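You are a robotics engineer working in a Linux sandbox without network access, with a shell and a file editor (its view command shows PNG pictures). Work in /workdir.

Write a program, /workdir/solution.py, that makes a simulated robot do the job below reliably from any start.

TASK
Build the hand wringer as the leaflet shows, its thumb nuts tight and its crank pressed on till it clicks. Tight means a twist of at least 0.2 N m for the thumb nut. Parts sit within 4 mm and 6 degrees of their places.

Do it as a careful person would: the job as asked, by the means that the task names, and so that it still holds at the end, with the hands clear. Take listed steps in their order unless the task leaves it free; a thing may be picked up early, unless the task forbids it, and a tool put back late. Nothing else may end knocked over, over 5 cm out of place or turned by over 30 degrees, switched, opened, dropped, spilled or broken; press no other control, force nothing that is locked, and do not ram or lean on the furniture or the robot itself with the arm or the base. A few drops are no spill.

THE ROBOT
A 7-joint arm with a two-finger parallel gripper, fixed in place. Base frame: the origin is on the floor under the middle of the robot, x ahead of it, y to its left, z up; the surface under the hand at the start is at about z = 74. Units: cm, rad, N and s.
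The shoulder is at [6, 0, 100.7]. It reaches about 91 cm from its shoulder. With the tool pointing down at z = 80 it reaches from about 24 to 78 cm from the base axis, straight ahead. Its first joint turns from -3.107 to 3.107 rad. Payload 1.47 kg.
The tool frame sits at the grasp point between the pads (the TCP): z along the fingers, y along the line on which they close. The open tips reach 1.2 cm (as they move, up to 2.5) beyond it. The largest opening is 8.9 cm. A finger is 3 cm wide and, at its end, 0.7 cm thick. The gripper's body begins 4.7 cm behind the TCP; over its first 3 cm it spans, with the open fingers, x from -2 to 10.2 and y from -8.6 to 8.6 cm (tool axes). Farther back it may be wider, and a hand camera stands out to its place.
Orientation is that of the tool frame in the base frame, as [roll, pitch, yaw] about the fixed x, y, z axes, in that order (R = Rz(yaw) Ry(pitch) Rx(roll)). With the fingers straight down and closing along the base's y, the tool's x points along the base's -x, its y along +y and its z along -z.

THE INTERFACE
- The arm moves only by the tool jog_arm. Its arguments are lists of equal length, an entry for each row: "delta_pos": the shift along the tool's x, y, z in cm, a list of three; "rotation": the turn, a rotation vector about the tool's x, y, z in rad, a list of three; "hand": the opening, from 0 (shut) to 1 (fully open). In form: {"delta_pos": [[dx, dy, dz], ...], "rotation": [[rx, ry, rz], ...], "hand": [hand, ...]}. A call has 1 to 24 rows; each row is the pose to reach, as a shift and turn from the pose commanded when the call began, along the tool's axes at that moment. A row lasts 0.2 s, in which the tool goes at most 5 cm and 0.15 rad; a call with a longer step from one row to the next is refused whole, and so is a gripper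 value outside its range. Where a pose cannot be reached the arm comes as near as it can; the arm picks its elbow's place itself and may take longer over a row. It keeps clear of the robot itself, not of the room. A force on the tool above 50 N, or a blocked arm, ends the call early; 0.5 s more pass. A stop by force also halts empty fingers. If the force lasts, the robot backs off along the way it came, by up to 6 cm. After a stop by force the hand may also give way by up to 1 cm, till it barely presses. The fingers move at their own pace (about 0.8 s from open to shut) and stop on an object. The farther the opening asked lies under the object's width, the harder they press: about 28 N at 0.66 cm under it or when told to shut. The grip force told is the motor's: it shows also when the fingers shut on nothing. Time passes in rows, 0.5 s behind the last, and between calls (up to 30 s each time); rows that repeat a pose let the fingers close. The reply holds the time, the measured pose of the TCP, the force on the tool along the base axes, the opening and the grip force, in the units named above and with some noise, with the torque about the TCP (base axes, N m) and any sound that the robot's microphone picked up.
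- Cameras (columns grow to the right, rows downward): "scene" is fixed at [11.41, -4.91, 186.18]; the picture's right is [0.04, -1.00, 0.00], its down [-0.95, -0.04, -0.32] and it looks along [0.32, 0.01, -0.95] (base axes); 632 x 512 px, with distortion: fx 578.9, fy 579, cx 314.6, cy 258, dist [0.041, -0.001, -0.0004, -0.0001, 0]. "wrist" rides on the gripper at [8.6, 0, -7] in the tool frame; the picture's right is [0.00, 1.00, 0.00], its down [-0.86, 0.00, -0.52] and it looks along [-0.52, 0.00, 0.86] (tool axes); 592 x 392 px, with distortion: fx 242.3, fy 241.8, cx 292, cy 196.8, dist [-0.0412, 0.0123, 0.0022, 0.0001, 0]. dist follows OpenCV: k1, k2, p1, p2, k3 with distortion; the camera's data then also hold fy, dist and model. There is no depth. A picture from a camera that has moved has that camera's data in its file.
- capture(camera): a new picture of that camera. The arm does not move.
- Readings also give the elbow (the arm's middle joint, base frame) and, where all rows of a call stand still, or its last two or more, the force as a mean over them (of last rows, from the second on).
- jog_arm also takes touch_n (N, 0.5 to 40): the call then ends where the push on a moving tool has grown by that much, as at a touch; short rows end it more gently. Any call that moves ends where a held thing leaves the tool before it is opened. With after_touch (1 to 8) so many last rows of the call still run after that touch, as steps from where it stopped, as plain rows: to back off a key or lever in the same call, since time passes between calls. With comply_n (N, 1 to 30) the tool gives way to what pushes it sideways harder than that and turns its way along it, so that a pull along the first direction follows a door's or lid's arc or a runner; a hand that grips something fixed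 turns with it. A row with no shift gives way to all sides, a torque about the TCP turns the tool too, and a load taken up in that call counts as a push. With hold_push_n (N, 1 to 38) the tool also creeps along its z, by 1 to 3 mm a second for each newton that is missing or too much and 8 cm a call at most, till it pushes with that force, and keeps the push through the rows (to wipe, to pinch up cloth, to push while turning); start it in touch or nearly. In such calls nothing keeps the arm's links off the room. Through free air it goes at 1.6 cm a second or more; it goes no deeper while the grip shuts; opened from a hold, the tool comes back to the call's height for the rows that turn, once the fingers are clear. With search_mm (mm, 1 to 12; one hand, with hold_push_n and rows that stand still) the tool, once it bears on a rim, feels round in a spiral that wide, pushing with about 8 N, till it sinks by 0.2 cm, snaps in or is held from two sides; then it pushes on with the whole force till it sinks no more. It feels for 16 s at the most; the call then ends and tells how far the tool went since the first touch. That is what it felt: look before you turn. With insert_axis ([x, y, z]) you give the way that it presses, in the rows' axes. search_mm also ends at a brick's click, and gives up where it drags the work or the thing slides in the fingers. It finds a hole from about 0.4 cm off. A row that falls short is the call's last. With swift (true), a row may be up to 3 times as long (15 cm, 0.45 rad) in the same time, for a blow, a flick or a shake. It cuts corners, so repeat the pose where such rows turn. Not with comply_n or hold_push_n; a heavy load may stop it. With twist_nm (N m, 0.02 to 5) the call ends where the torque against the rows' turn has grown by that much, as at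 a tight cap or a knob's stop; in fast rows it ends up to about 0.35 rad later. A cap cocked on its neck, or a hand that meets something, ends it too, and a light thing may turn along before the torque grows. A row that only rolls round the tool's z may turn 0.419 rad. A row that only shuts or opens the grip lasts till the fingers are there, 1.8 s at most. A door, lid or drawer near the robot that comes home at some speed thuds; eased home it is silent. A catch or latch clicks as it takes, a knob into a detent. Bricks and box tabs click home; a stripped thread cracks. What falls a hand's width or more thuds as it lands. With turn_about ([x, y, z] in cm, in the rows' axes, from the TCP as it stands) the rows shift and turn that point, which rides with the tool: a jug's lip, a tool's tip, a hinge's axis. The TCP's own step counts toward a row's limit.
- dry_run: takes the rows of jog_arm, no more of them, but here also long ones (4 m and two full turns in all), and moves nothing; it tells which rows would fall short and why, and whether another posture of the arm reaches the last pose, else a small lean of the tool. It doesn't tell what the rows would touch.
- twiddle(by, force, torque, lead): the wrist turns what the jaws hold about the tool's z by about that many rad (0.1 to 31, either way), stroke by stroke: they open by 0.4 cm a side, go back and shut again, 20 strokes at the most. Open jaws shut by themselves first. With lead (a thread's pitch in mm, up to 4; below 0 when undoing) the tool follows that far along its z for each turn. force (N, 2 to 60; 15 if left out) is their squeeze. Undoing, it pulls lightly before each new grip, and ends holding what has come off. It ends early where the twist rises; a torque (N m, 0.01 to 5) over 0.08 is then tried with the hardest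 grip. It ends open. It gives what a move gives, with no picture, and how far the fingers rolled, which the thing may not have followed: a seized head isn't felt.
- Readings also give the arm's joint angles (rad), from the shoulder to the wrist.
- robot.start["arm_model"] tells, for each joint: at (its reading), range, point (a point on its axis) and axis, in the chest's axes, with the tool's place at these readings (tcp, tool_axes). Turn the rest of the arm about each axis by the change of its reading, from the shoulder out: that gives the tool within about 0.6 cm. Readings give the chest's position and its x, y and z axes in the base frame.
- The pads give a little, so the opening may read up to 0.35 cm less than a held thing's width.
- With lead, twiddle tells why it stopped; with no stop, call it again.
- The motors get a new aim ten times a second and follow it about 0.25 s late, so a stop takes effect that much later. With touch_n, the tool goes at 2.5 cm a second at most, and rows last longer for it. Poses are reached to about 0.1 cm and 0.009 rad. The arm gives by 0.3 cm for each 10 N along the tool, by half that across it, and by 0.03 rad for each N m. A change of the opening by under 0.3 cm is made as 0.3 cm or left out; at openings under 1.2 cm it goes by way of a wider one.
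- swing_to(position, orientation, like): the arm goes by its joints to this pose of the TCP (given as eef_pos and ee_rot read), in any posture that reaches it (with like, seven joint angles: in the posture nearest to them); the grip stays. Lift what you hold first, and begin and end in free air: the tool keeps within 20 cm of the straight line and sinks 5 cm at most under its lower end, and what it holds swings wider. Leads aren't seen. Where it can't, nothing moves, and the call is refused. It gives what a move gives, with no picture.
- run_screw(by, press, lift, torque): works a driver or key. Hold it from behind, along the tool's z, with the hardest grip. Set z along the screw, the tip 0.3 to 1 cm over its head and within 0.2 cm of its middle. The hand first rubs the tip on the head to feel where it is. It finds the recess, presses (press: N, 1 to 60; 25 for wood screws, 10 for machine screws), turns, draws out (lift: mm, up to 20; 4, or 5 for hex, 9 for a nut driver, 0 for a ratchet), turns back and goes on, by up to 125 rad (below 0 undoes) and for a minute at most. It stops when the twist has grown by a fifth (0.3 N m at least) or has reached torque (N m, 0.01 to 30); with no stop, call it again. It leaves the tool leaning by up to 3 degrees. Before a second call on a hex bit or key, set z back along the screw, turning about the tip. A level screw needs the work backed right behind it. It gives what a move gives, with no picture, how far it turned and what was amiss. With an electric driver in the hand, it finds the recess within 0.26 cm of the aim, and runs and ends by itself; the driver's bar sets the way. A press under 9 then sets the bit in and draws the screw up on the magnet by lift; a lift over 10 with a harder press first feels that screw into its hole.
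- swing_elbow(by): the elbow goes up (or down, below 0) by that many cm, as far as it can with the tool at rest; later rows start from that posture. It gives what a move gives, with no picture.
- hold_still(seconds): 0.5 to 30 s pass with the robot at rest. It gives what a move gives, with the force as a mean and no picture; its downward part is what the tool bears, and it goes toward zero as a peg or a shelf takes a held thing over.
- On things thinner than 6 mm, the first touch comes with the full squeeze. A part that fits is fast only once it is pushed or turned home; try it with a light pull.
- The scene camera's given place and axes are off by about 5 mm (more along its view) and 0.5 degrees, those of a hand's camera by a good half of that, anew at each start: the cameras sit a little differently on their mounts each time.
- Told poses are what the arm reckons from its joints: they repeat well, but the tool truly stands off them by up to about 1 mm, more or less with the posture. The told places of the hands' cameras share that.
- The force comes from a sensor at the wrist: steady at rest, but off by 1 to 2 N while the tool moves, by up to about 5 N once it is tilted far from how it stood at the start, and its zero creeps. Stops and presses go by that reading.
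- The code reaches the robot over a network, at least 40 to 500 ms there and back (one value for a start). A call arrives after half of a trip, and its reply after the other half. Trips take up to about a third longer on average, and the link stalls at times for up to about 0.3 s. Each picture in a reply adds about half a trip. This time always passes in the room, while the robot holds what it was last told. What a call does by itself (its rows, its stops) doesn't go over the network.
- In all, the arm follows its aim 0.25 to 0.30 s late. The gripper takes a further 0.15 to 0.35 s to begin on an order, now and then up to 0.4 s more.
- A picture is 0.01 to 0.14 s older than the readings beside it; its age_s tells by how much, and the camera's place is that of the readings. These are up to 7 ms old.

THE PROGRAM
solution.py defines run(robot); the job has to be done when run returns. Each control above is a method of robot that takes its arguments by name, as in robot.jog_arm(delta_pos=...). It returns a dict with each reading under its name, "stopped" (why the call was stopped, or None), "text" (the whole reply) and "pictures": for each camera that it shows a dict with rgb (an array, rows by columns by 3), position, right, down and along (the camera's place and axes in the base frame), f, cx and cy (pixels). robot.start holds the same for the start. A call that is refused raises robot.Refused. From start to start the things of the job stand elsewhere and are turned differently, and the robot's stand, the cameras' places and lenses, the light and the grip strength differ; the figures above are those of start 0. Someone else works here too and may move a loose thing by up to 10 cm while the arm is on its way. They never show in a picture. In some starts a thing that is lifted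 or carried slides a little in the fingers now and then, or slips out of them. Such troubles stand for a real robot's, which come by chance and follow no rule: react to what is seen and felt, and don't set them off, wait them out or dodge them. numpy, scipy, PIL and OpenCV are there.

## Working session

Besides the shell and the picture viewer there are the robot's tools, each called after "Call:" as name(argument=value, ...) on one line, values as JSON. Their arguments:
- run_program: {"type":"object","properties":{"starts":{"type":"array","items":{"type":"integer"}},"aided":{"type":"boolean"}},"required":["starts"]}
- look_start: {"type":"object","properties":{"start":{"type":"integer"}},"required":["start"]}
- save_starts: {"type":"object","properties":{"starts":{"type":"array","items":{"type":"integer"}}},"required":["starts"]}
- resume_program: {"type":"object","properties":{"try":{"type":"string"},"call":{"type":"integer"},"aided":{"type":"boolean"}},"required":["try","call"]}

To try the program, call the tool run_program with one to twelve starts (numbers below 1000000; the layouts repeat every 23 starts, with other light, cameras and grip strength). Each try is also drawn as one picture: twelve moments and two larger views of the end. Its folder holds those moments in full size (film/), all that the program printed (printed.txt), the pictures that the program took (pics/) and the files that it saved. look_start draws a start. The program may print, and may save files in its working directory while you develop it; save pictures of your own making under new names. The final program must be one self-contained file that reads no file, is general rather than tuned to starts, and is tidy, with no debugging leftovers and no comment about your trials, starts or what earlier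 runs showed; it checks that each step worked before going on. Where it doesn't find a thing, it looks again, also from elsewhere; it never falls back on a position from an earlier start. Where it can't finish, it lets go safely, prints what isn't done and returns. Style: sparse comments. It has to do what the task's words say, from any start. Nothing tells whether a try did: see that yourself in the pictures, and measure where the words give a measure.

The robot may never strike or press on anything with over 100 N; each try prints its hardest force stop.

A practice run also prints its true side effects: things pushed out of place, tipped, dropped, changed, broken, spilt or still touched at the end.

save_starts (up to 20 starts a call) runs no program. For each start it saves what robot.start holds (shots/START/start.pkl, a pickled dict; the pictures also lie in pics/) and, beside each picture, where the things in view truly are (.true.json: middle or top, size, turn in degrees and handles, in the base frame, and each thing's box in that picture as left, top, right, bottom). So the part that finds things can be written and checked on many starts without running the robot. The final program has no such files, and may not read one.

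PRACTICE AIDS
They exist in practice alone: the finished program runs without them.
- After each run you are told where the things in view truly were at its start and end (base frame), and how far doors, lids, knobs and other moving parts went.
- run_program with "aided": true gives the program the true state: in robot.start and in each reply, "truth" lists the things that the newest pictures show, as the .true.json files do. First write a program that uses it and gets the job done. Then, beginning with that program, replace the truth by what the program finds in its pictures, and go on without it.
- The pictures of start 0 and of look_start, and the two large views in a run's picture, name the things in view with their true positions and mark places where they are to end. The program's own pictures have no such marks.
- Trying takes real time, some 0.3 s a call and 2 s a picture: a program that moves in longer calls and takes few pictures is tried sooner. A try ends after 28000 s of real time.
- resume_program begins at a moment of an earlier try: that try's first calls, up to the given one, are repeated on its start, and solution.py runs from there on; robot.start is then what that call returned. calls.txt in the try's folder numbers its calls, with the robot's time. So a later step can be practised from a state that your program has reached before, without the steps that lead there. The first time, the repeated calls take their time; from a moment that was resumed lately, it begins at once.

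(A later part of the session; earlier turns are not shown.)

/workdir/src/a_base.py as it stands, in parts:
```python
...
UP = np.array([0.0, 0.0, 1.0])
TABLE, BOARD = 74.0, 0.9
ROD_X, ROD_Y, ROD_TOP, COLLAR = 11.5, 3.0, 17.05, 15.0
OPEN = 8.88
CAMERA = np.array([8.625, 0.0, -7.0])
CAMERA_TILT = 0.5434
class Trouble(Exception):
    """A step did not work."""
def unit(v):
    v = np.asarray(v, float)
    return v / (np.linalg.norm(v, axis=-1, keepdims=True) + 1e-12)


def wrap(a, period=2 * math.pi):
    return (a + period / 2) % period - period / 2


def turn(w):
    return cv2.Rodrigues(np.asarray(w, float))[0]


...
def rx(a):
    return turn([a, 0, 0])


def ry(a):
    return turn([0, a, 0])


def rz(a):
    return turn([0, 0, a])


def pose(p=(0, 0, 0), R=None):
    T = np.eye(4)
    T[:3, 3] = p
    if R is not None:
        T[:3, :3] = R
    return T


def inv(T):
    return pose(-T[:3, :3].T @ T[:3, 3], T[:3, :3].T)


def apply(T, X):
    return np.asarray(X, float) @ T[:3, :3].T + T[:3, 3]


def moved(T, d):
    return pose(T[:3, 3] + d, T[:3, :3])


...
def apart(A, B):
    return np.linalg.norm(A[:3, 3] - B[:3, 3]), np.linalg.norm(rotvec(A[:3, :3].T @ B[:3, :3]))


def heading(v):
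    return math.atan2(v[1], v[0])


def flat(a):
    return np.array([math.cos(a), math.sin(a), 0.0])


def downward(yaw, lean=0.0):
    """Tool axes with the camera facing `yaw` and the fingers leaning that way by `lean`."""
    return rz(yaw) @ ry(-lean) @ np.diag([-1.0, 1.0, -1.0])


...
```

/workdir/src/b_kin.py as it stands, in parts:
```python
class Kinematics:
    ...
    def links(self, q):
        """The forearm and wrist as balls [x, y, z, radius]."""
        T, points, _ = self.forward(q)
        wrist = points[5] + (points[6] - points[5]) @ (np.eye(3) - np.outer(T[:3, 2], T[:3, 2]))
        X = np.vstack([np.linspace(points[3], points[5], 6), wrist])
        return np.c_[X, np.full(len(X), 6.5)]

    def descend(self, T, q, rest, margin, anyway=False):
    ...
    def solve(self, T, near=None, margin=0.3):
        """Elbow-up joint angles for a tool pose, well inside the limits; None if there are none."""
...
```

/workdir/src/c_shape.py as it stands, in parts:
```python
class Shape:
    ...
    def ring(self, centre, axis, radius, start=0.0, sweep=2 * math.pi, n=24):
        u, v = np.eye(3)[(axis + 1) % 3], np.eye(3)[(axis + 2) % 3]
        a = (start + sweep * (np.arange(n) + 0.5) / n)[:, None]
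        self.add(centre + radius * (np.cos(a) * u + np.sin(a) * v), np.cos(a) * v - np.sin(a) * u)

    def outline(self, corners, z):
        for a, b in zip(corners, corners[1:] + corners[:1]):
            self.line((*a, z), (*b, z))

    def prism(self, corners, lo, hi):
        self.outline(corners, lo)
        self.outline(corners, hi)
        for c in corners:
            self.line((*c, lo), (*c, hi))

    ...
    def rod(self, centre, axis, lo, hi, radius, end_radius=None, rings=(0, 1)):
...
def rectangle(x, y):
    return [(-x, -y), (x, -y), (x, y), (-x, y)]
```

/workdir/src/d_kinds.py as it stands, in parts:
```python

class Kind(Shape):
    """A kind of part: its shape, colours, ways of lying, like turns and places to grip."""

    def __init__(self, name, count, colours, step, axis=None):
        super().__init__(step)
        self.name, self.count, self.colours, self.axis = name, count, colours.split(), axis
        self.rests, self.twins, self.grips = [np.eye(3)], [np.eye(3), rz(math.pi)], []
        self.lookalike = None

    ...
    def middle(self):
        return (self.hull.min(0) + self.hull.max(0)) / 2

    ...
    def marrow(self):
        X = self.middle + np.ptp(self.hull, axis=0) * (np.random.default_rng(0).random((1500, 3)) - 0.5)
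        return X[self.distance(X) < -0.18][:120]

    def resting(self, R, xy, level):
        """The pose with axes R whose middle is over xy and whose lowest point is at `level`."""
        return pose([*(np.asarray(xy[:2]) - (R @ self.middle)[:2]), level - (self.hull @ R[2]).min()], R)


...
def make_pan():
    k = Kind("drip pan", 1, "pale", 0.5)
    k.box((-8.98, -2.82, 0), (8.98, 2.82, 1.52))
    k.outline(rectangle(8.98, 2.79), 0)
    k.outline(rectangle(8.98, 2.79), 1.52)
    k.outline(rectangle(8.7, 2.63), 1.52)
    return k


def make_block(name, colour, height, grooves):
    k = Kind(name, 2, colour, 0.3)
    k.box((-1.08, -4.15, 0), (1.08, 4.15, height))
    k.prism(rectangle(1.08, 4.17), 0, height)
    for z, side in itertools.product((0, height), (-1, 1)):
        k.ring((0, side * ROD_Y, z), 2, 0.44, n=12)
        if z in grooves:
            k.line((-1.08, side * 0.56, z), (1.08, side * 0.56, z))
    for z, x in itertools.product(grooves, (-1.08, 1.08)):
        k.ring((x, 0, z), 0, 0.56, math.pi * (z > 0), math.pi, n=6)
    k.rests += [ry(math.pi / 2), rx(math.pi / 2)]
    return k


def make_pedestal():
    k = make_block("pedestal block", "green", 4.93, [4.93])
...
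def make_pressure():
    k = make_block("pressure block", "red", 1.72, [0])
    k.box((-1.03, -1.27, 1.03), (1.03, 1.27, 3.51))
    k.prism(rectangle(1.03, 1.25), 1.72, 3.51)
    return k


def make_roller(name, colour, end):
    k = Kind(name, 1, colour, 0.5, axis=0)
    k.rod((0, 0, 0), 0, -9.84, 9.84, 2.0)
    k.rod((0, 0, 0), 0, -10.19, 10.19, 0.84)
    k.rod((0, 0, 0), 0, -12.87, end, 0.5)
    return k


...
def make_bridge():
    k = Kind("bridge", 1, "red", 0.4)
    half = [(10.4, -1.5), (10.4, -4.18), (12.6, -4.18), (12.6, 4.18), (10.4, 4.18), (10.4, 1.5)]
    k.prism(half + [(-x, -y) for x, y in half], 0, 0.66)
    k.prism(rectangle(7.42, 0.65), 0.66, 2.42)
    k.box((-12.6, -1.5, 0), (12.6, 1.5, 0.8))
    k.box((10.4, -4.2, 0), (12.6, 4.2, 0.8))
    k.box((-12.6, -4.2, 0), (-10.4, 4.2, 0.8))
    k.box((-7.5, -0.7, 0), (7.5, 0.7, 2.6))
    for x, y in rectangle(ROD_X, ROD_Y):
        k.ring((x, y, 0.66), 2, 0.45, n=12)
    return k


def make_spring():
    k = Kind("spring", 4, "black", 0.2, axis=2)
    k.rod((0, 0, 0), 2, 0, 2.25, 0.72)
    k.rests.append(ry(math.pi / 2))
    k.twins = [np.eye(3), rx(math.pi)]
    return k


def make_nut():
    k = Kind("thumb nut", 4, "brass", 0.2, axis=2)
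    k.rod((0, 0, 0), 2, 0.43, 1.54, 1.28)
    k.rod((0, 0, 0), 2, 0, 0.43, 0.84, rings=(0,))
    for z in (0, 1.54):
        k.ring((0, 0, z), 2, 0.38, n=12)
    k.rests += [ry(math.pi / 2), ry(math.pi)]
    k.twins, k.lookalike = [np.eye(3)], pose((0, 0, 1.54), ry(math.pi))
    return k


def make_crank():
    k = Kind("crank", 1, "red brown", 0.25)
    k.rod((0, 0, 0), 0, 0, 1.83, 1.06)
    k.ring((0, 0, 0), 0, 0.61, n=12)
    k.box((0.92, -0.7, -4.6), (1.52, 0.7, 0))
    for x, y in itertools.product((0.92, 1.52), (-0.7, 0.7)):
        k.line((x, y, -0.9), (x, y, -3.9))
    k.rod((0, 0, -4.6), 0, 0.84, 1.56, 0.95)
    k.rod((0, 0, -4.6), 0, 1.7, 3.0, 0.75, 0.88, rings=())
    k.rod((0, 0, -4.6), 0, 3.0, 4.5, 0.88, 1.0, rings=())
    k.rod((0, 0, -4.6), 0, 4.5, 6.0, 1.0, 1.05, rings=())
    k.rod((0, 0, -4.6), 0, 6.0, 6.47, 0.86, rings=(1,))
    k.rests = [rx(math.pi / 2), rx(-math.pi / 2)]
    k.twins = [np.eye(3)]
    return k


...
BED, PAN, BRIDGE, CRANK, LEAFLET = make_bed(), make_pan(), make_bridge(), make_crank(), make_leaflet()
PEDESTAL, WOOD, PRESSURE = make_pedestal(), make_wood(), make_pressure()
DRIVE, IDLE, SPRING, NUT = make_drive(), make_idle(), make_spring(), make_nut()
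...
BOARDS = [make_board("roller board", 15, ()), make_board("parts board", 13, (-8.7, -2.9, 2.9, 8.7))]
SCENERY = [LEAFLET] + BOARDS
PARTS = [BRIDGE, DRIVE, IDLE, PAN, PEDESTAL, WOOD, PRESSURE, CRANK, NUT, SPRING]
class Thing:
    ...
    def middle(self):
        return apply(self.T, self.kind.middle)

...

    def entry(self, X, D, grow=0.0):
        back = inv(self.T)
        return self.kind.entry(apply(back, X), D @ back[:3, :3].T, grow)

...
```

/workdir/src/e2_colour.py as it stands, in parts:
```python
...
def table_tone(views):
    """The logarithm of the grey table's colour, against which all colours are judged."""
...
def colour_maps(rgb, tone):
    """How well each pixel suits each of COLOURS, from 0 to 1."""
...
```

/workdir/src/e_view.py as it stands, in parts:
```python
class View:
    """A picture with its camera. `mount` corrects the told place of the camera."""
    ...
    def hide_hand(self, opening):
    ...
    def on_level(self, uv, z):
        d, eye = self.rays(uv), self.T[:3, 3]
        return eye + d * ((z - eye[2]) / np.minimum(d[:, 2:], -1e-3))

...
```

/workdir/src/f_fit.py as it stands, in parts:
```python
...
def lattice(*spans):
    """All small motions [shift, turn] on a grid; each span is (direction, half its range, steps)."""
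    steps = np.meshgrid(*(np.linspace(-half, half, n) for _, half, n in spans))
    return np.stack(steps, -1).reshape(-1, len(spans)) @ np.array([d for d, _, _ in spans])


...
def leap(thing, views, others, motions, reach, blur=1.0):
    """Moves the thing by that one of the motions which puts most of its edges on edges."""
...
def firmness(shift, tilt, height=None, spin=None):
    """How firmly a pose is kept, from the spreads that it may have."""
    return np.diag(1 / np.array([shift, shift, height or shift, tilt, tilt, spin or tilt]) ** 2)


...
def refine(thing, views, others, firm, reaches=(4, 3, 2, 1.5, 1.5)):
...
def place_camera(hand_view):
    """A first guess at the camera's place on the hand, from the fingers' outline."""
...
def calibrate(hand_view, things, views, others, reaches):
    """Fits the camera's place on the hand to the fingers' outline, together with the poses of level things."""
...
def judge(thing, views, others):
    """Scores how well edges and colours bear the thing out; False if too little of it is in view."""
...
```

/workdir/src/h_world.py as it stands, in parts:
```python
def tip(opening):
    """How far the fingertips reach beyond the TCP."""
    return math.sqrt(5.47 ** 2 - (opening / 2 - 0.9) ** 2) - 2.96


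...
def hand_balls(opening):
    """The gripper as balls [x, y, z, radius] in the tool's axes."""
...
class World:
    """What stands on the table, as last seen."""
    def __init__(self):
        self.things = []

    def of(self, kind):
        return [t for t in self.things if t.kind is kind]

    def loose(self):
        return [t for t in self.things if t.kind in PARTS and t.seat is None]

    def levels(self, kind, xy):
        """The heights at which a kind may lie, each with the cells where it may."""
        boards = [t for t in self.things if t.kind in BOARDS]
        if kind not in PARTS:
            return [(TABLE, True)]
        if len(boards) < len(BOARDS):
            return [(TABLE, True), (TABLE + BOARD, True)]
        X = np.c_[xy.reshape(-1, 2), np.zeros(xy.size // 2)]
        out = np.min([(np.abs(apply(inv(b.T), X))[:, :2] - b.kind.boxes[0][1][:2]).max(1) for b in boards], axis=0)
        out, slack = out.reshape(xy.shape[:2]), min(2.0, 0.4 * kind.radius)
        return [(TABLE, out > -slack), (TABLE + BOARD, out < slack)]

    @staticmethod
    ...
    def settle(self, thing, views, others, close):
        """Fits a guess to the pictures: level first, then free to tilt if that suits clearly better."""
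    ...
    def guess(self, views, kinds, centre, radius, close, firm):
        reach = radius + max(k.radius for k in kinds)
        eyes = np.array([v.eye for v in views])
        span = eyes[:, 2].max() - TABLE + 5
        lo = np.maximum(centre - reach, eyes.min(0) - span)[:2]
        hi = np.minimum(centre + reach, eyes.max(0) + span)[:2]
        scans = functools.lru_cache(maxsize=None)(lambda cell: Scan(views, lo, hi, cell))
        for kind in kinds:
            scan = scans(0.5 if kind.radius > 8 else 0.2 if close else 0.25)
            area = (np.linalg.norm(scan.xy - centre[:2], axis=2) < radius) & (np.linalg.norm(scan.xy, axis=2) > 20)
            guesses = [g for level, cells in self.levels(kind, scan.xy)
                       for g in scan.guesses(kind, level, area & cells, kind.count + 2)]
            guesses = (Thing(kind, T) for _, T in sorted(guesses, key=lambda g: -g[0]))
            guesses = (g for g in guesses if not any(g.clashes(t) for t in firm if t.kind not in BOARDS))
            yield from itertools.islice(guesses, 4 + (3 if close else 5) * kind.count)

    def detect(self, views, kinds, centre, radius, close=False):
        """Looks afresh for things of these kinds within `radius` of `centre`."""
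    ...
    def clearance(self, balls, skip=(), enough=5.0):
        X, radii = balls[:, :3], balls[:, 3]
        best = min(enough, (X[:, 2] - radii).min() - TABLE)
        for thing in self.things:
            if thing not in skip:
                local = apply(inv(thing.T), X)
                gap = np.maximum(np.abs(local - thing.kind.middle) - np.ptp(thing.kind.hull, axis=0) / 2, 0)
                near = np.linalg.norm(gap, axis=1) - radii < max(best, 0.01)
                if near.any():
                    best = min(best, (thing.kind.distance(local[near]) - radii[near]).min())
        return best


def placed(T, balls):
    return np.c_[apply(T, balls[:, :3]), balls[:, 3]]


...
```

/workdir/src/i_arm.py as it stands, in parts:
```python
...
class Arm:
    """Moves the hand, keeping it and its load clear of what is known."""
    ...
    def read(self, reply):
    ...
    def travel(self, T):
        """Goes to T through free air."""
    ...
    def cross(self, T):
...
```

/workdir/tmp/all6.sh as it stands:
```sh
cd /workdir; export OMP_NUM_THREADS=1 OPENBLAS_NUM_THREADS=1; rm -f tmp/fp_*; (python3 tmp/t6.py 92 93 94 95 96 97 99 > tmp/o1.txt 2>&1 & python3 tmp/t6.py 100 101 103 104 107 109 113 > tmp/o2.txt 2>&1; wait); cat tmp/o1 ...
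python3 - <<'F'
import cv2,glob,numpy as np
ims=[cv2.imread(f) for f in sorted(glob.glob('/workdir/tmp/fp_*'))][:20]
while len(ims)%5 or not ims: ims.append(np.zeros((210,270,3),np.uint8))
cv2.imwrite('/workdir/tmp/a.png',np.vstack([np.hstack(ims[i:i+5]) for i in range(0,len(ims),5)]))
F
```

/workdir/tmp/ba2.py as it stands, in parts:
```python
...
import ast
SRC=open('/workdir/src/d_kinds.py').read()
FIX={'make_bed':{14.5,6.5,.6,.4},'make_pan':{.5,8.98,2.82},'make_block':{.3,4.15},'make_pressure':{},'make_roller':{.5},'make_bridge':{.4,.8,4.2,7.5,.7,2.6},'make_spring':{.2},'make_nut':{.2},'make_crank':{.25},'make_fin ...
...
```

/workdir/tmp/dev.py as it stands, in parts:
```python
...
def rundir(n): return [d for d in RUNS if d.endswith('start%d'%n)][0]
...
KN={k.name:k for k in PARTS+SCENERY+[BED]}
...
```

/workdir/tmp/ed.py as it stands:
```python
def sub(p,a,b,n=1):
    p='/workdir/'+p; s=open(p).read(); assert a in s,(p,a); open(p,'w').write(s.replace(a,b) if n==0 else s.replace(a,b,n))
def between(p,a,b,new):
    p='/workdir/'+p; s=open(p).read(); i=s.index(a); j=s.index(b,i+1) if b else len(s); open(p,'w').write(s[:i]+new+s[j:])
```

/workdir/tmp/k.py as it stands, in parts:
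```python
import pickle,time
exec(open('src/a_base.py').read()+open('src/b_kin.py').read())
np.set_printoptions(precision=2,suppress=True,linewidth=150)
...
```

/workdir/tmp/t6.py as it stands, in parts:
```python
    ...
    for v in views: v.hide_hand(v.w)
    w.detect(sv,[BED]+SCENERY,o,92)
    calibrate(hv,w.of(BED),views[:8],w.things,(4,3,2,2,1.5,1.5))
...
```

View /workdir/tmp/a.png

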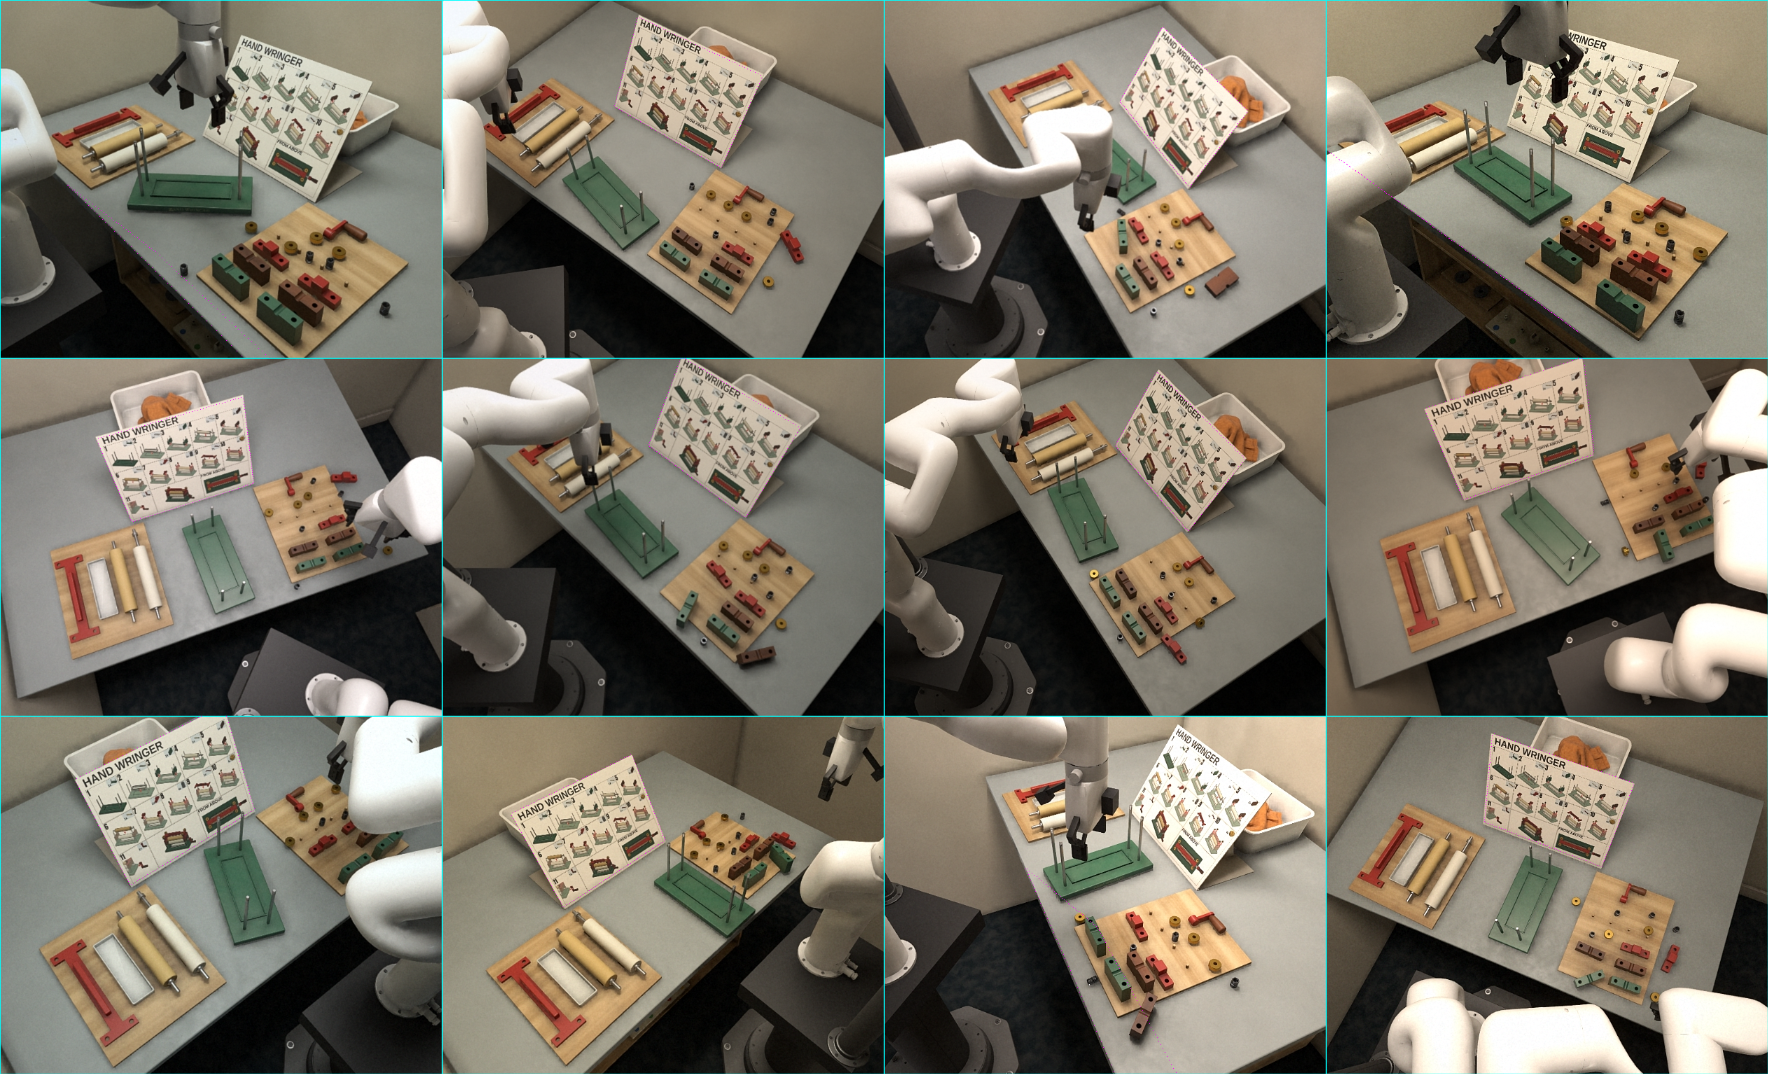

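```bash
cd /workdir && python3 - <<'E'
exec(open('/workdir/tmp/ed.py').read())
sub('src/h_world.py','''        span = eyes[:, 2].max() - TABLE + 5
''','''        span = 150 if kinds == [LEAFLET] else eyes[:, 2].max() - TABLE + 5
''')
sub('src/h_world.py','''            area = (np.linalg.norm(scan.xy - centre[:2], axis=2) < radius) & (np.linalg.norm(scan.xy, axis=2) > 20)
''','''            area = np.linalg.norm(scan.xy - centre[:2], axis=2) < radius
            area &= np.linalg.norm(scan.xy, axis=2) > (55 if kind is LEAFLET else 20)
''')
sub('src/h_world.py','''        if len(boards) < len(BOARDS):
            return [(TABLE, True), (TABLE + BOARD, True)]
        X = np.c_[xy.reshape(-1, 2), np.zeros(xy.size // 2)]
        out = np.min([(np.abs(apply(inv(b.T), X))[:, :2] - b.kind.boxes[0][1][:2]).max(1) for b in boards], axis=0)
        out, slack = out.reshape(xy.shape[:2]), min(2.0, 0.4 * kind.radius)
        return [(TABLE, out > -slack), (TABLE + BOARD, out < slack)]
''','''        slack = min(2.0, 0.4 * kind.radius)
        on_bed = [(TABLE + BED_TOP, bed.beyond(xy) < 0) for bed in self.of(BED) if self.dropped]
        if len(boards) < len(BOARDS):
            return [(TABLE, True), (TABLE + BOARD, True)] + on_bed
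        out = np.min([b.beyond(xy) for b in boards], axis=0)
        return [(TABLE, out > -slack), (TABLE + BOARD, out < slack)] + on_bed
''')
sub('src/h_world.py',"        self.things = []\n","        self.things, self.dropped = [], False\n")
sub('src/h_world.py','''        best = min(enough, (X[:, 2] - radii).min() - TABLE)
        for thing in self.things:
            if thing not in skip:
''','''        best = min(enough, (X[:, 2] - radii).min() - TABLE)
        lo, hi = (X - radii[:, None]).min(0), (X + radii[:, None]).max(0)
        for thing in self.things:
            if thing not in skip and np.maximum(lo - thing.middle, thing.middle - hi).max() < thing.kind.radius + enough:
''')
sub('src/h_world.py','''def placed(T''','''    def headroom(self, balls):
        """The gap over anything that may have been pushed into the way unseen."""
        floor = TABLE + 4
        for bed in self.of(BED):
            floor = np.where(bed.beyond(balls[:, :2]) - balls[:, 3] < 7, TABLE + ROD_TOP - 1, floor)
        return (balls[:, 2] - balls[:, 3] - floor).min()

    def move_bed(self, T):
        bed = self.of(BED)[0]
        bed.T = T
        for thing in self.things:
            if thing.seat is not None:
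                thing.T = T @ thing.seat


def placed(T''')
s=open('/workdir/src/h_world.py').read().replace('return best\n\n\n    def headroom','return best\n\n    def headroom'); open('/workdir/src/h_world.py','w').write(s)
sub('src/d_kinds.py','''    def entry(self, X, D, grow=0.0):
        back''','''    def beyond(self, xy):
        """How far points lie outside the footprint of a board or the bed."""
        return (np.abs((xy - self.T[:2, 3]) @ self.T[:2, :2]) - self.kind.boxes[0][1][:2]).max(-1)

    def entry(self, X, D, grow=0.0):
        back''')
sub('src/a_base.py','TABLE, BOARD = 74.0, 0.9','TABLE, BOARD, BED_TOP = 74.0, 0.9, 2.1')
# grips
sub('src/d_kinds.py','class Kind(Shape):','''# The closing direction (None: any across the part's axis), the width, and where the fingertips may go:
# spots on the part, with shifts across the fingers and along them.
Grip = collections.namedtuple("Grip", "across width spots sideways deeper", defaults=((0.0,), (0.0,)))


class Kind(Shape):''')
sub('src/d_kinds.py','''    k.outline(rectangle(8.7, 2.63), 1.52)
''','''    k.outline(rectangle(8.7, 2.58), 1.52)
    k.grips = [Grip(1, 5.6, [(0, 0, 0.7)], (1.5, 0.0))]
''')
sub('src/d_kinds.py','''    k.rests += [ry(math.pi / 2), rx(math.pi / 2)]
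''','''    k.rests += [ry(math.pi / 2), rx(math.pi / 2)]
    depths = sorted({round(z, 1) for z in (height - 0.7, height - 1.3, height / 2, 0.7)})
    k.grips = [Grip(0, 2.2, [(0, y, z) for y in (0, -1.3, 1.3, -2.6, 2.6) for z in depths]),
               Grip(1, 8.25, [(0, 0, z) for z in depths], (0.0, -0.7, 0.7), (0.0, 0.6))]
''')
sub('src/d_kinds.py','''    k.prism(rectangle(1.03, 1.25), 1.72, 3.51)
''','''    k.prism(rectangle(1.03, 1.25), 1.72, 3.51)
    k.grips.append(Grip(0, 2.15, [(0, 0, 2.3)]))
''')
sub('src/d_kinds.py','''    k.rod((0, 0, 0), 0, -12.87, end, 0.5)
''','''    k.rod((0, 0, 0), 0, -12.87, end, 0.5)
    k.grips = [Grip(None, 4.0, [(0, 0, 0)], (1.5, 0.0), (1.0,))]
''')
sub('src/d_kinds.py','''        k.ring((x, y, 0.66), 2, 0.45, n=12)
''','''        k.ring((x, y, 0.66), 2, 0.45, n=12)
    k.grips = [Grip(1, 1.4, [(0, 0, z) for z in (1.1, 1.5, 1.9)])]
''')
sub('src/d_kinds.py','''    k.twins = [np.eye(3), rx(math.pi)]
''','''    k.twins = [np.eye(3), rx(math.pi)]
    k.grips = [Grip(None, 1.5, [(0, 0, 1.15)], (0.0, -0.5, 0.5, -1.0, 1.0), (0.0, 0.45))]
''')
sub('src/d_kinds.py','''    k.rests += [ry(math.pi / 2), ry(math.pi)]
''','''    k.rests += [ry(math.pi / 2), ry(math.pi)]
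    k.grips = [Grip(None, 2.6, [(0, 0, 1.0)], (0.0, -0.5, 0.5, -1.0, 1.0), (0.0, 0.45))]
''')
sub('src/d_kinds.py','''    k.rests = [rx(math.pi / 2), rx(-math.pi / 2)]
''','''    k.rests = [rx(math.pi / 2), rx(-math.pi / 2)]
    k.grips = [Grip(2, 6.7, [(x, 0, -2.27) for x in (1.8, 2.2)], deeper=(0.67,))]
''')
E
cat > src/j_sight.py <<'E'


def eye_pose(target, yaw, tilt, distance):
    """The tool pose that shows `target` from `distance`, the camera facing `yaw` and tilted up by `tilt`."""
    R = downward(yaw, tilt - CAMERA_TILT)
    ray = flat(yaw) * math.sin(tilt - 0.1) - UP * math.cos(tilt - 0.1)
    return pose(np.asarray(target) - distance * ray - R @ CAMERA, R)


class Sight:
    """Takes pictures with the hand's camera and keeps the world up to date."""

    def __init__(self, robot, arm, world):
        self.robot, self.arm, self.world = robot, arm, world
        self.mount, self.tone, self.searches = np.eye(4), None, 0
        self.shift = np.array(robot.start["pictures"]["wrist"]["position"]) - apply(arm.T, CAMERA)
        scene = robot.start["pictures"]["scene"]
        eye, along = np.array(scene["position"]), np.array(scene["along"])
        self.centre = eye + along * (TABLE - eye[2]) / along[2]

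    def snap(self):
        view = View(self.robot.capture(camera="wrist")["pictures"]["wrist"], self.mount, self.shift)
        view.hide_hand(self.arm.width)
        if self.tone is not None:
            view.colours = colour_maps(view.rgb, self.tone)
        if self.arm.load:
            self.arm.load.T = view.tool @ inv(self.arm.grasp)
        return view

    def outward(self, point):
        return heading(point - self.arm.kin.shoulder)

    def visit(self, poses, most=99):
        """Pictures from those of the poses that the arm can get to."""
        views = []
        for T in poses:
            if len(views) < most and self.arm.can_stand(T):
                try:
                    self.arm.travel(T)
                except NoWay:
                    continue
                views.append(self.snap())
        return views

    def sweep(self, radius, height, degrees):
        angles = self.outward(self.centre) + np.radians(degrees)
        if wrap(self.outward(self.arm.T[:3, 3]) - angles.mean()) > 0:
            angles = angles[::-1]
        foot = np.r_[self.arm.kin.shoulder[:2], TABLE]
        return self.visit(eye_pose(foot + flat(a) * radius, a + math.pi, 0.0, height) for a in angles)

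    def survey(self):
        """Calibrates the hand's camera and finds everything on the table."""
        world = self.world
        self.arm.grip(OPEN)
        views = self.sweep(53, 40, (-48, -24, 0, 24, 48))
        if len(views) < 3:
            raise Trouble("the table cannot be looked over")
        hand_view = copy.copy(views[0])
        hand_view.rgb = np.sort([v.rgb for v in views], axis=0)[-2]
        hand_view.free = np.ones_like(hand_view.free)
        place_camera(hand_view)
        calibrate(hand_view, [], [], [], (3, 2, 1.5))
        self.tone = table_tone(views)
        for view in views:
            view.hide_hand(OPEN)
            view.colours = colour_maps(view.rgb, self.tone)
        self.find_leaflet(views)
        world.detect(views, [BED] + BOARDS, self.centre, 70)
        while not world.of(BED):
            self.search([BED])
        bed = world.of(BED)[0]
        facing = self.outward(bed.middle) + math.pi
        near = self.visit(eye_pose(bed.T[:3, 3] + 6 * UP, facing + a, 0.35, 31) for a in (-1.9, 0, 1.9))
        calibrate(hand_view, [bed], views + near, world.things, (4, 3, 2, 2, 1.5, 1.5))
        for kinds in (PARTS[:4], PARTS[4:]):
            world.detect(views, kinds, self.centre, 70)

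    def find_leaflet(self, views):
        pictures = [reply["pictures"]["scene"] for reply in (self.robot.start, self.robot.capture(camera="scene"))]
        scenes = [View(picture, np.eye(4), 0) for picture in pictures]
        for view in scenes:
            view.colours = colour_maps(view.rgb, table_tone(scenes))
        for group in (scenes, views):
            if not self.world.of(LEAFLET):
                self.world.detect(group, [LEAFLET], self.centre, 60)

    def search(self, kinds):
        """Looks over the whole table again, from other places each time."""
        self.searches += 1
        if self.searches > 8:
            raise Trouble(f"the {kinds[0].name} is nowhere to be seen")
        radius, height = ((45, 33), (62, 33), (53, 40), (38, 35))[(self.searches - 1) % 4]
        views = self.sweep(radius, height, np.arange(-60, 61, 20) + (7, -7, 0)[self.searches % 3])
        if views:
            self.world.detect(views, kinds, self.centre, 85)

    def viewpoints(self, thing, distance):
        """Tool poses round a thing, those first from which most of it shows."""
        X = apply(thing.T, thing.kind.marrow[:40])
        others = [t for t in self.world.things if t is not thing and t is not self.arm.load]
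        options = []
        for rank, (turned, tilt) in enumerate(((0.7, 0.45), (-0.7, 0.45), (1.3, 0.35), (-1.3, 0.35), (0.0, 0.35),
                                               (0.0, 0.0), (0.9, -0.15), (-0.9, -0.15), (0.0, -0.3), (0.0, -0.55))):
            T = eye_pose(thing.middle, self.outward(thing.middle) + math.pi + turned, tilt, distance)
            hidden = np.any([t.entry(X, apply(T, CAMERA) - X) < 1 for t in others], axis=0).mean()
            options.append((0.05 * rank + hidden, T))
        return [T for _, T in sorted(options, key=lambda option: option[0])]

    def close_views(self, thing, count=2):
        distance = 21 + 0.6 * max(0.0, thing.kind.radius - 5)
        return self.visit(itertools.chain(self.viewpoints(thing, distance), self.viewpoints(thing, distance + 9)), count)

    def look(self, thing):
        """Looks closely at a loose thing and its neighbours; gives it as it lies now, or None, and the pictures."""
        world, kind = self.world, thing.kind
        views = self.close_views(thing)
        if not views:
            raise Trouble(f"the {kind.name} cannot be looked at")
        near = {t.kind for t in world.loose() if t.distance(thing.middle[None])[0] < 10 + kind.radius}
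        for group, radius in ((PARTS[:4], 13), (PARTS[4:], 8 + 0.5 * kind.radius)):
            kinds = [k for k in group if k in near or k is kind or len(world.of(k)) < k.count]
            if kinds:
                world.detect(views, kinds, thing.middle, radius, close=True)
        return self.nearest(kind, thing.middle, 4.0), views

    def nearest(self, kind, point, within):
        found = [(np.linalg.norm((t.middle - point)[:2]), t) for t in self.world.loose() if t.kind is kind]
        return min((f for f in found if f[0] < within), key=lambda f: f[0], default=(0, None))[1]

    def look_around(self, kind, point):
        """Looks for a part that has gone from near `point`."""
        foot = np.r_[point[:2], TABLE]
        options = ((0.8, 0.3), (-0.8, 0.3), (0.0, 0.0), (0.0, -0.35), (0.8, -0.2), (-0.8, -0.2))
        views = self.visit((eye_pose(foot, self.outward(foot) + math.pi + a, tilt, 34) for a, tilt in options), 3)
        if views:
            self.world.detect(views, [kind], foot, 22)

    def check_load(self, view):
        """Measures how the held part sits in the fingers; gives how far that is from what was thought."""
        load, R, none = self.arm.load, view.tool[:3, :3], np.zeros(3)
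        axes = np.kron(np.eye(2), R)
        firm = axes @ np.diag(1 / np.array([0.08, 0.02, 0.08, 0.005, 0.03, 0.005]) ** 2) @ axes.T
        slid = Thing(load.kind, load.T)
        for half in (1.0, 0.3):
            leap(slid, [view], [], lattice((np.r_[R[:, 0], none], half, 15), (np.r_[R[:, 2], none], half, 15),
                                           (np.r_[none, R[:, 1]], half * min(0.4, 1.5 / load.kind.radius), 11)), 34 * half)
        steady = Thing(load.kind, load.T)
        for guess in (steady, slid):
            refine(guess, [view], [], firm, (3, 2, 1.5))
            judge(guess, [view], [])
        best = slid if slid.score > steady.score + 0.1 else steady
        change = apart(best.T, load.T)
        load.T, load.score = best.T, best.score
        self.arm.grasp = inv(best.T) @ view.tool
        return change

    def track_bed(self, views):
        """Fits the bed to new pictures; False if it is not where it was."""
        bed = self.world.of(BED)[0]
        others = [t for t in self.world.things if t is not bed]
        guess = Thing(BED, bed.T)
        refine(guess, views, others, firmness(0.04, 1e-4, 0.02, 0.002), (3, 2, 1.5))
        if not judge(guess, views, others) or guess.score < 0.25:
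            return False
        self.world.move_bed(guess.T)
        bed.score = guess.score
        return True

    def find_bed(self):
        """Finds the bed again, with what is built on it."""
        world = self.world
        bed = world.of(BED)[0]
        foot = bed.T[:3, 3]
        views = self.visit(eye_pose(foot, self.outward(foot) + math.pi + a, 0.2, 40) for a in (-1.0, 0.0, 1.0))
        built = [t for t in world.things if t.seat is not None]
        rest = [t for t in world.things if t is not bed and t not in built and t is not self.arm.load]
        best = Thing(BED, bed.T)
        for guess in [best] + list(world.guess(views, [BED], foot, 16, False, [])):
            if guess.T[:3, 0] @ bed.T[:3, 0] < 0:
                guess.T = guess.T @ pose(R=rz(math.pi))
            for _ in range(2):
                world.settle(guess, views, rest + [Thing(t.kind, guess.T @ t.seat) for t in built], False)
            best = max(best, guess, key=lambda t: t.evidence)
        if best.score < 0.25:
            raise Trouble("the bed is not to be seen")
        world.move_bed(best.T)
E
cat > src/k_plan.py <<'E'


Take = collections.namedtuple("Take", "cost grasp width opening")
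Put = collections.namedtuple("Put", "cost goal drop opening")
PAD = np.array([(x, 0.0, -z) for x in np.arange(-1.3, 1.31, 0.2) for z in np.arange(0.15, 2.8, 0.2)])


def closings(thing, grip):
    """The directions, in the part's axes, along which the fingers may close, each with the way down."""
    kind, up = thing.kind, thing.T[2, :3]
    if grip.across is not None:
        lines = [s * np.eye(3)[grip.across] for s in (1, -1)]
        downs = np.vstack([np.eye(3), -np.eye(3)])
        return [(y, downs[(downs @ up + 9 * np.abs(downs @ y)).argmin()]) for y in lines if abs(y @ up) < 0.45]
    axis = np.eye(3)[kind.axis]
    if abs(axis @ up) > 0.7:
        down = -axis * np.sign(axis @ up)
        return [(flat(a), down) for a in np.radians(np.arange(0, 360, 15))]
    y = unit(np.cross(axis, up))
    return [(s * y, unit(np.cross(axis, y))) for s in (1, -1)]


def hold_cost(kind, grasp, width):
    """How poor a grip is: by the pads' area on the part and their distance from its middle."""
    X = apply(grasp, PAD + [0, 0, tip(width)])
    gaps = np.array([kind.distance(X + s * width / 2 * grasp[:3, 1]) for s in (-1, 1)])
    touch = gaps < (0.04 + gaps.min(1, keepdims=True))
    if gaps.min() < -0.2 or gaps.min(1).max() > 0.15 or touch.sum(1).min() < 5:
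        return np.inf
    lever = np.linalg.norm(np.mean([X[t].mean(0) for t in touch], axis=0) - kind.middle)
    return 12 / touch.sum(1).min() + (0.12 * lever if kind.radius < 8 else 0.0)


def lean_cost(down):
    return (np.arccos(np.clip(down, -1, 1)) / 0.8) ** 2


def grasps(thing):
    """All ways to grip the thing as it lies: (cost, tool pose in its axes, width), cheapest first."""
    kind, up, found = thing.kind, thing.T[2, :3], []
    floor = (kind.hull @ up).min() + 0.25
    for grip in kind.grips:
        for (y, down), lean in itertools.product(closings(thing, grip), (0, 12, -12, 30, -30, 45, -45, 60, -60)):
            z = turn(y * math.radians(lean)) @ down
            x = np.cross(y, z)
            for spot, (i, side), depth in itertools.product(grip.spots, enumerate(grip.sideways), grip.deeper):
                point = np.array(spot) + side * x + depth * z
                point = point + unit(up - y * (up @ y)) * max(0.0, floor - point @ up + 1.5 * abs(x @ up))
                grasp = pose(point - z * tip(grip.width), np.c_[x, y, z])
                cost = hold_cost(kind, grasp, grip.width) + lean_cost(-z @ up) + 0.15 * (i > 0) + 2 * abs(y @ up)
                if cost < np.inf and -z @ up > 0.4:
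                    found.append((cost + (grip.width > 8), grasp, grip.width))
    return sorted(found, key=lambda f: f[0])


def centred(grasp):
    """Whether the tool's axis is the part's, as it must be to screw a nut on."""
    return grasp[2, 2] < -0.997 and np.linalg.norm(apply(inv(grasp), UP)[:2]) < 0.25


def variants(kind, T):
    """All poses in which the part looks as it does at T."""
    turns = [np.eye(3)] if kind.axis is None else [turn(np.eye(3)[kind.axis] * a) for a in np.radians(range(0, 360, 15))]
    pivot = kind.middle if kind.axis != 0 else np.zeros(3)
    return [T @ pose(pivot - R @ pivot, R) for R in (twin @ spin for twin in kind.twins for spin in turns)]


def flips(kind, R):
    """How many quarter turns a part with axes R lacks to stand as it does in the wringer."""
    if kind.axis == 0 or kind is CRANK:
        return 0
    return round(math.acos(np.clip(max(R[2] @ twin[2] for twin in kind.twins), -1, 1)) / (math.pi / 2))


class Planner:
    """Chooses how to take a part and how to put it down."""

    def __init__(self, arm, world):
        self.arm, self.world = arm, world

    def way_in(self, T, width, heights, thing, open_skip):
        """The cost of going straight down to T and closing or opening there, and the opening for it."""
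        shut = self.world.clearance(placed(T, hand_balls(round(width, 1))), [thing], 0.6)
        best, opening = -1.0, None
        for extra in (1.4, 0.7) * (shut > 0.1):
            trial = round(min(OPEN, width + extra), 1)
            balls = np.vstack([placed(moved(T, UP * h), hand_balls(trial)) for h in heights])
            gap = min(shut, self.world.clearance(balls, open_skip, 0.6))
            if gap > best:
                best, opening = gap, trial
            if gap >= min(shut, 0.35):
                break
        return (2.5 * (0.6 - best) if best > 0.1 else np.inf), opening

    def reach_cost(self, T, rise, thing):
        """How awkward T and the pose `rise` over it are for the arm."""
        q = self.arm.kin.solve(T)
        if q is None or self.world.clearance(self.arm.kin.links(q), [thing]) < 1.5:
            return np.inf
        if self.arm.kin.descend(moved(T, UP * rise), q, q, 0.2) is None:
            return np.inf
        return 0.3 * abs(q[2]) + 0.2 * abs(q[4]) + 0.5 * max(0.0, abs(q[6]) - 1.9) + max(0.0, 0.95 - q[3])

    def put(self, thing, grasp, width, goals, bound=np.inf):
        """The best of the goals [(cost, pose, heights from which it may be let go, height of the way in)]."""
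        P = np.array([goal[1] for goal in goals]) @ grasp
        costs = np.array([goal[0] for goal in goals]) + 0.6 * lean_cost(-P[:, 2, 2])
        costs[P[:, 2, 2] > -0.25] = np.inf
        balls = hand_balls(round(width, 1))
        lowest = (P[:, 2, :3] @ balls[:, :3].T - balls[:, 3]).min(1) + P[:, 2, 3]
        best = None
        for i in np.argsort(costs):
            _, goal, drops, rise = goals[i]
            for drop in drops:
                cost = costs[i] + 0.7 * drop
                if cost >= bound or lowest[i] + drop < TABLE + 0.1:
                    continue
                tight, opening = self.way_in(moved(P[i], UP * drop), width, np.arange(0, rise - drop + 1, 1.7),
                                             thing, [thing])
                if cost + tight < bound:
                    cost += tight + self.reach_cost(P[i], rise, thing)
                    if cost < bound:
                        best, bound = Put(cost, goal, drop, opening), cost - 0.1
                    break
        return best

    def plan(self, thing, goals, usable=lambda grasp: True, bound=12.0):
        """The best way to take the thing to one of the goals, as (Take, Put); None if there is none."""
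        best = None
        for cost, grasp, width in grasps(thing):
            if cost >= bound:
                break
            if not usable(grasp):
                continue
            T = thing.T @ grasp
            tight, opening = self.way_in(T, width, (0, 1.5, 3, 5), thing, [])
            if cost + tight < bound:
                cost += tight + self.reach_cost(T, 5.0, thing)
                put = self.put(thing, grasp, width, goals, bound - cost) if cost < bound else None
                if put:
                    best, bound = (Take(cost, grasp, width, opening), put), cost + put.cost - 0.1
        return best

    def seat_goals(self, kind, seat):
        """The ways for a part to sit at its seat, which is given in the bed's axes."""
        T = self.world.of(BED)[0].T @ seat
        rise = ROD_TOP + 1.0 - seat[2, 3] + (2.0 if kind.axis == 0 else 0.0)
        threaded = kind in (PEDESTAL, WOOD, PRESSURE, SPRING)
        drops = [d for d in (0, 0.4, 0.8, 1.5, 2.5, 4.5) if d == 0 or (threaded and d < rise - 2.5)]
        return [(0.0, V, drops, rise) for V in variants(kind, T)]

    def free_spots(self, thing):
        """The roomiest places on the boards for setting a part down."""
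        X = np.array([apply(board.T, (x, y, BOARD)) for board in self.world.things if board.kind in BOARDS
                      for x in np.arange(-12, 13, 3.0) for y in np.arange(-9, 10, 3.0)]).reshape(-1, 3)
        room = np.full(len(X), thing.kind.radius + 8)
        for other in self.world.things:
            if other is not thing:
                gap = other.distance(X + 0.8 * UP)
                room = np.minimum(room, gap if other.kind not in BOARDS else self.pegs(other, X))
        merit = room - 0.25 * np.abs(np.linalg.norm((X - self.arm.kin.shoulder)[:, :2], axis=1) - 50)
        spots = []
        for i in np.argsort(-merit):
            if room[i] > min(thing.kind.radius + 1, 6) and all(np.linalg.norm(X[i] - s) > 7 for s in spots):
                spots.append(X[i])
        return spots[:2]

    @staticmethod
    def pegs(board, X):
        feet = [apply(board.T, peg[0]) for peg in board.kind.rounds]
        return np.min([np.linalg.norm(X - foot, axis=1) for foot in feet] + [np.full(len(X), np.inf)], axis=0)

    def rest_goals(self, thing):
        """Ways to set a part down in the open, the nearer to upright the better."""
        kind, goals = thing.kind, []
        others = [t for t in self.world.things if t is not thing and t.kind not in BOARDS]
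        for (rank, spot), rest, yaw in itertools.product(enumerate(self.free_spots(thing)), kind.rests,
                                                         np.radians(range(0, 360, 45))):
            T = kind.resting(rz(yaw + heading(spot - self.arm.kin.shoulder)) @ rest, spot, spot[2])
            if all(o.distance(apply(T, kind.skin)).min() > 1.0 for o in others):
                cost = 4.0 * flips(kind, rest) + 0.3 * rank
                upright = kind.axis is not None and abs(rest[2, kind.axis]) > 0.9
                goals += [(cost, V, (0, 0.4), 4.0) for V in variants(kind, T)[::24 if upright else 1]]
        return goals
E
cat > tmp/t13.py <<'E'
exec(open('/workdir/tmp/dev.py').read())
class Fake: pass
def setup(n):
    d=rundir(n); D=pickle.load(open(d+'/data.pkl','rb')); m,th=pickle.load(open(d+'/fit2.pkl','rb'))
    r=Fake(); r.start=D['start']; w=World(); w.things=[Thing(KN[a],T) for a,T in th]; a=Arm(r,w); return w,a,Planner(a,w)
def desc(t,p):
    if not p: return 'NONE'
    take,put=p; G=t.T@take.grasp; P=put.goal@take.grasp; ln=lambda T:math.degrees(math.acos(np.clip(-T[2,2],-1,1)))*np.sign(-T[2,0]+1e-9)
    return '%.1f+%.1f w%.1f/%.1f l%.0f/%.0f p%s%s'%(take.cost,put.cost,take.width,take.opening,ln(G),ln(P),apply(take.grasp,(0,0,tip(take.width))).round(1),' drop %.1f'%put.drop if put.drop else '')
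ends=(-ROD_X,ROD_X); rods=rectangle(ROD_X,ROD_Y)
STEPS=[(PAN,pose((0,0,2.1)))]+[(PEDESTAL,pose((x,0,2.1))) for x in ends]+[(DRIVE,pose((0,0,7.1)))]+[(WOOD,pose((x,0,7.1))) for x in ends]+[(IDLE,pose((0,0,11.2)))]+[(PRESSURE,pose((x,0,11.15))) for x in ends]+[(SPRING,pose((x,y,13.0))) for x,y in rods]+[(BRIDGE,pose((0,0,15.4)))]+[(NUT,pose((x,y,16.2))) for x,y in rods]
for n in map(int,sys.argv[1:]):
    w,a,P=setup(n); bed=w.of(BED)[0]; print('==',n)
    for kind,seat in STEPS:
        ts=[t for t in w.loose() if t.kind is kind]
        if not ts: print(kind.name,'missing'); continue
        t=ts[0]; t0=time.time(); p=P.plan(t,P.seat_goals(kind,seat),centred if kind is NUT else lambda g:True); t1=time.time()-t0
        if len(sys.argv)<4 or not p or t1>3 or p[0].cost+p[1].cost>3 or p[1].drop: print(kind.name[-8:],'t%.0f'%tilt(t),desc(t,p),'%.1fs'%t1)
        if not p:
            t0=time.time(); p=P.plan(t,P.rest_goals(t)); print('   rest',desc(t,p),p and flips(kind,p[1].goal[:3,:3]),'%.1fs'%(time.time()-t0))
        t.seat=seat; t.T=bed.T@seat
    c=w.of(CRANK)[0]
    for e in (0,math.pi):
        t0=time.time(); goals=[(0,bed.T@pose(R=rz(e))@pose((x,0,7.1),R),(0,),5) for R in CRANK.rests for x in (15,)]
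        print('crank',desc(c,P.plan(c,goals)),'%.1fs'%(time.time()-t0))
E
python3 - <<'E'
exec(open('/workdir/tmp/ed.py').read())
sub('tmp/t6.py',"w.detect(sv,[BED]+SCENERY,o,92)","w.detect(sv,[BED]+BOARDS,o,92)\n    pic=json.load(open(d+'/pics/000_scene.json')); pic=pic.get('camera',pic); pic['rgb']=cv2.imread(d+'/pics/000_scene.png')[:,:,::-1]; v=View(pic,np.eye(4),0); v.colours=colour_maps(v.rgb,table_tone([v])); w.detect([v],[LEAFLET],v.on_level([v.K[:2,2]],TABLE)[0],60)")
E
bash tmp/all6.sh | grep -v "^[0-9]"; python3 tmp/t13.py 94
```

```text
  S 16s 25 bed 0.57|rol 0.34|par 0.37|idl 0.35 e0.4|spr 0.41|spr 0.29 e46.9 t90/?|spr 0.25 e16.8 t90/?
  C8 13s 24 bed 0.57|rol 0.34|par 0.37|idl 0.35 e0.4|ped 0.63 e0.3|ped 0.63 e0.3|spr 0.41|spr 0.29 e46.9 t90/?|spr 0.37
  S 16s 23 bed 0.69|pre 0.40 e0.5 t0/7
  C7 13s 23 bed 0.69|pre 0.69 t6/7|spr 0.44
  S 15s 24 bed 0.64|woo 0.74 t90/90|spr 0.55 t90/90|spr 0.33 e16.5 t90/?
  C8 13s 23 bed 0.64|woo 0.67 t90/90|spr 0.58 t90/90
  S 15s 25 bed 0.64|rol 0.44|nut 0.52 e0.3 t0/14|spr 0.26 e13.6 t90/?|spr 0.28 e18.9 t90/?
  C8 18s 23 bed 0.64|rol 0.44|nut 0.75 t16/14
  S 16s 23 bed 0.68|pre 0.48 e0.5 t0/7
  C8 15s 23 bed 0.68|pre 0.70 t6/7
  S 16s 23 bed 0.61|par 0.43|woo 0.40 e0.5 t0/10
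  C9 19s 23 bed 0.61|par 0.43|woo 0.69 t9/10
  S 17s 23 bed 0.57|idl 0.41|pre 0.40 e0.6 t0/7|nut 0.28 t27/?|spr 0.41|spr 0.37
  C8 15s 23 bed 0.57|idl 0.41|pre 0.59 t7/7|cra 0.44|nut 0.36 t90/?|spr 0.44
  S 16s 23 bed 0.71|nut 0.47 t27/?|spr 0.59 t90/90|spr 0.26 e20.1 t90/?
  C8 13s 24 bed 0.71|nut 0.47 t27/?|nut 0.48 t90/90|spr 0.26 e20.1 t90/?|spr 0.48 t90/90
  S 15s 26 bed 0.62|idl 0.39|woo 0.48 e0.5 t0/7|nut 0.25 e0.9 t180/0|spr 0.42|spr 0.33 e1.2|spr 0.28 e22.9 t90/?
  C8 16s 25 bed 0.62|idl 0.39|woo 0.63 t6/7|cra 0.42|nut 0.25 e0.9 t180/0|spr 0.28 e22.9 t90/?|spr 0.39
  S 15s 24 bed 0.68|spr 0.44 e17.4 t90/?|spr 0.34 e15.9 t90/?
  C9 15s 23 bed 0.68|cra 0.45
  S 16s 24 bed 0.60|idl 0.40|woo 0.37 e0.6 t0/9|spr 0.41|spr 0.51 t90/90|spr 0.30 e9.0 t90/?
  C9 17s 23 bed 0.60|idl 0.40|woo 0.62 t8/9|nut 0.60 t2/?|nut 0.43 t6/?|spr 0.60 t90/90
  S 17s 25 bed 0.58|idl 0.43|spr 0.43|spr 0.35 e0.3|spr 0.34 e53.2 t90/?|spr 0.26 e23.4 t90/?
  C9 19s 24 bed 0.58|idl 0.43|spr 0.34 e53.2 t90/?|spr 0.40
  S 16s 25 bed 0.55|lea 0.34|rol 0.38|par 0.45|idl 0.45|spr 0.62 t90/90|spr 0.42|spr 0.37|spr 0.31 e22.9 t90/?|spr 0.40 e0.4|spr 0.43 e19.8 t90/?
  C8 16s 25 bed 0.55|lea 0.34|rol 0.38|par 0.45|idl 0.45|cra 0.44|nut 0.45|spr 0.31 e22.9 t90/?|spr 0.40 e0.4|spr 0.43 e19.8 t90/?|spr 0.38 t90/90
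  S 17s 22 bed 0.68
  C8 16s 22 bed 0.68
== 94Traceback (most recent call last):
  File "/workdir/tmp/t13.py", line 17, in <module>
    t=ts[0]; t0=time.time(); p=P.plan(t,P.seat_goals(kind,seat),centred if kind is NUT else lambda g:True); t1=time.time()-t0
                               ~~~~~~^^^^^^^^^^^^^^^^^^^^^^^^^^^^^^^^^^^^^^^^^^^^^^^^^^^^^^^^^^^^^^^^^^^^^
  File "/workdir/src/k_plan.py", line 136, in plan
    tight, opening = self.way_in(T, width, (0, 1.5, 3, 5), thing, [])
                     ~~~~~~~~~~~^^^^^^^^^^^^^^^^^^^^^^^^^^^^^^^^^^^^^
  File "/workdir/src/k_plan.py", line 85, in way_in
    for extra in (1.4, 0.7) * (shut > 0.1):
                 ~~~~~~~~~~~^~~~~~~~~~~~~~
TypeError: can't multiply sequence by non-int of type 'numpy.bool'
```

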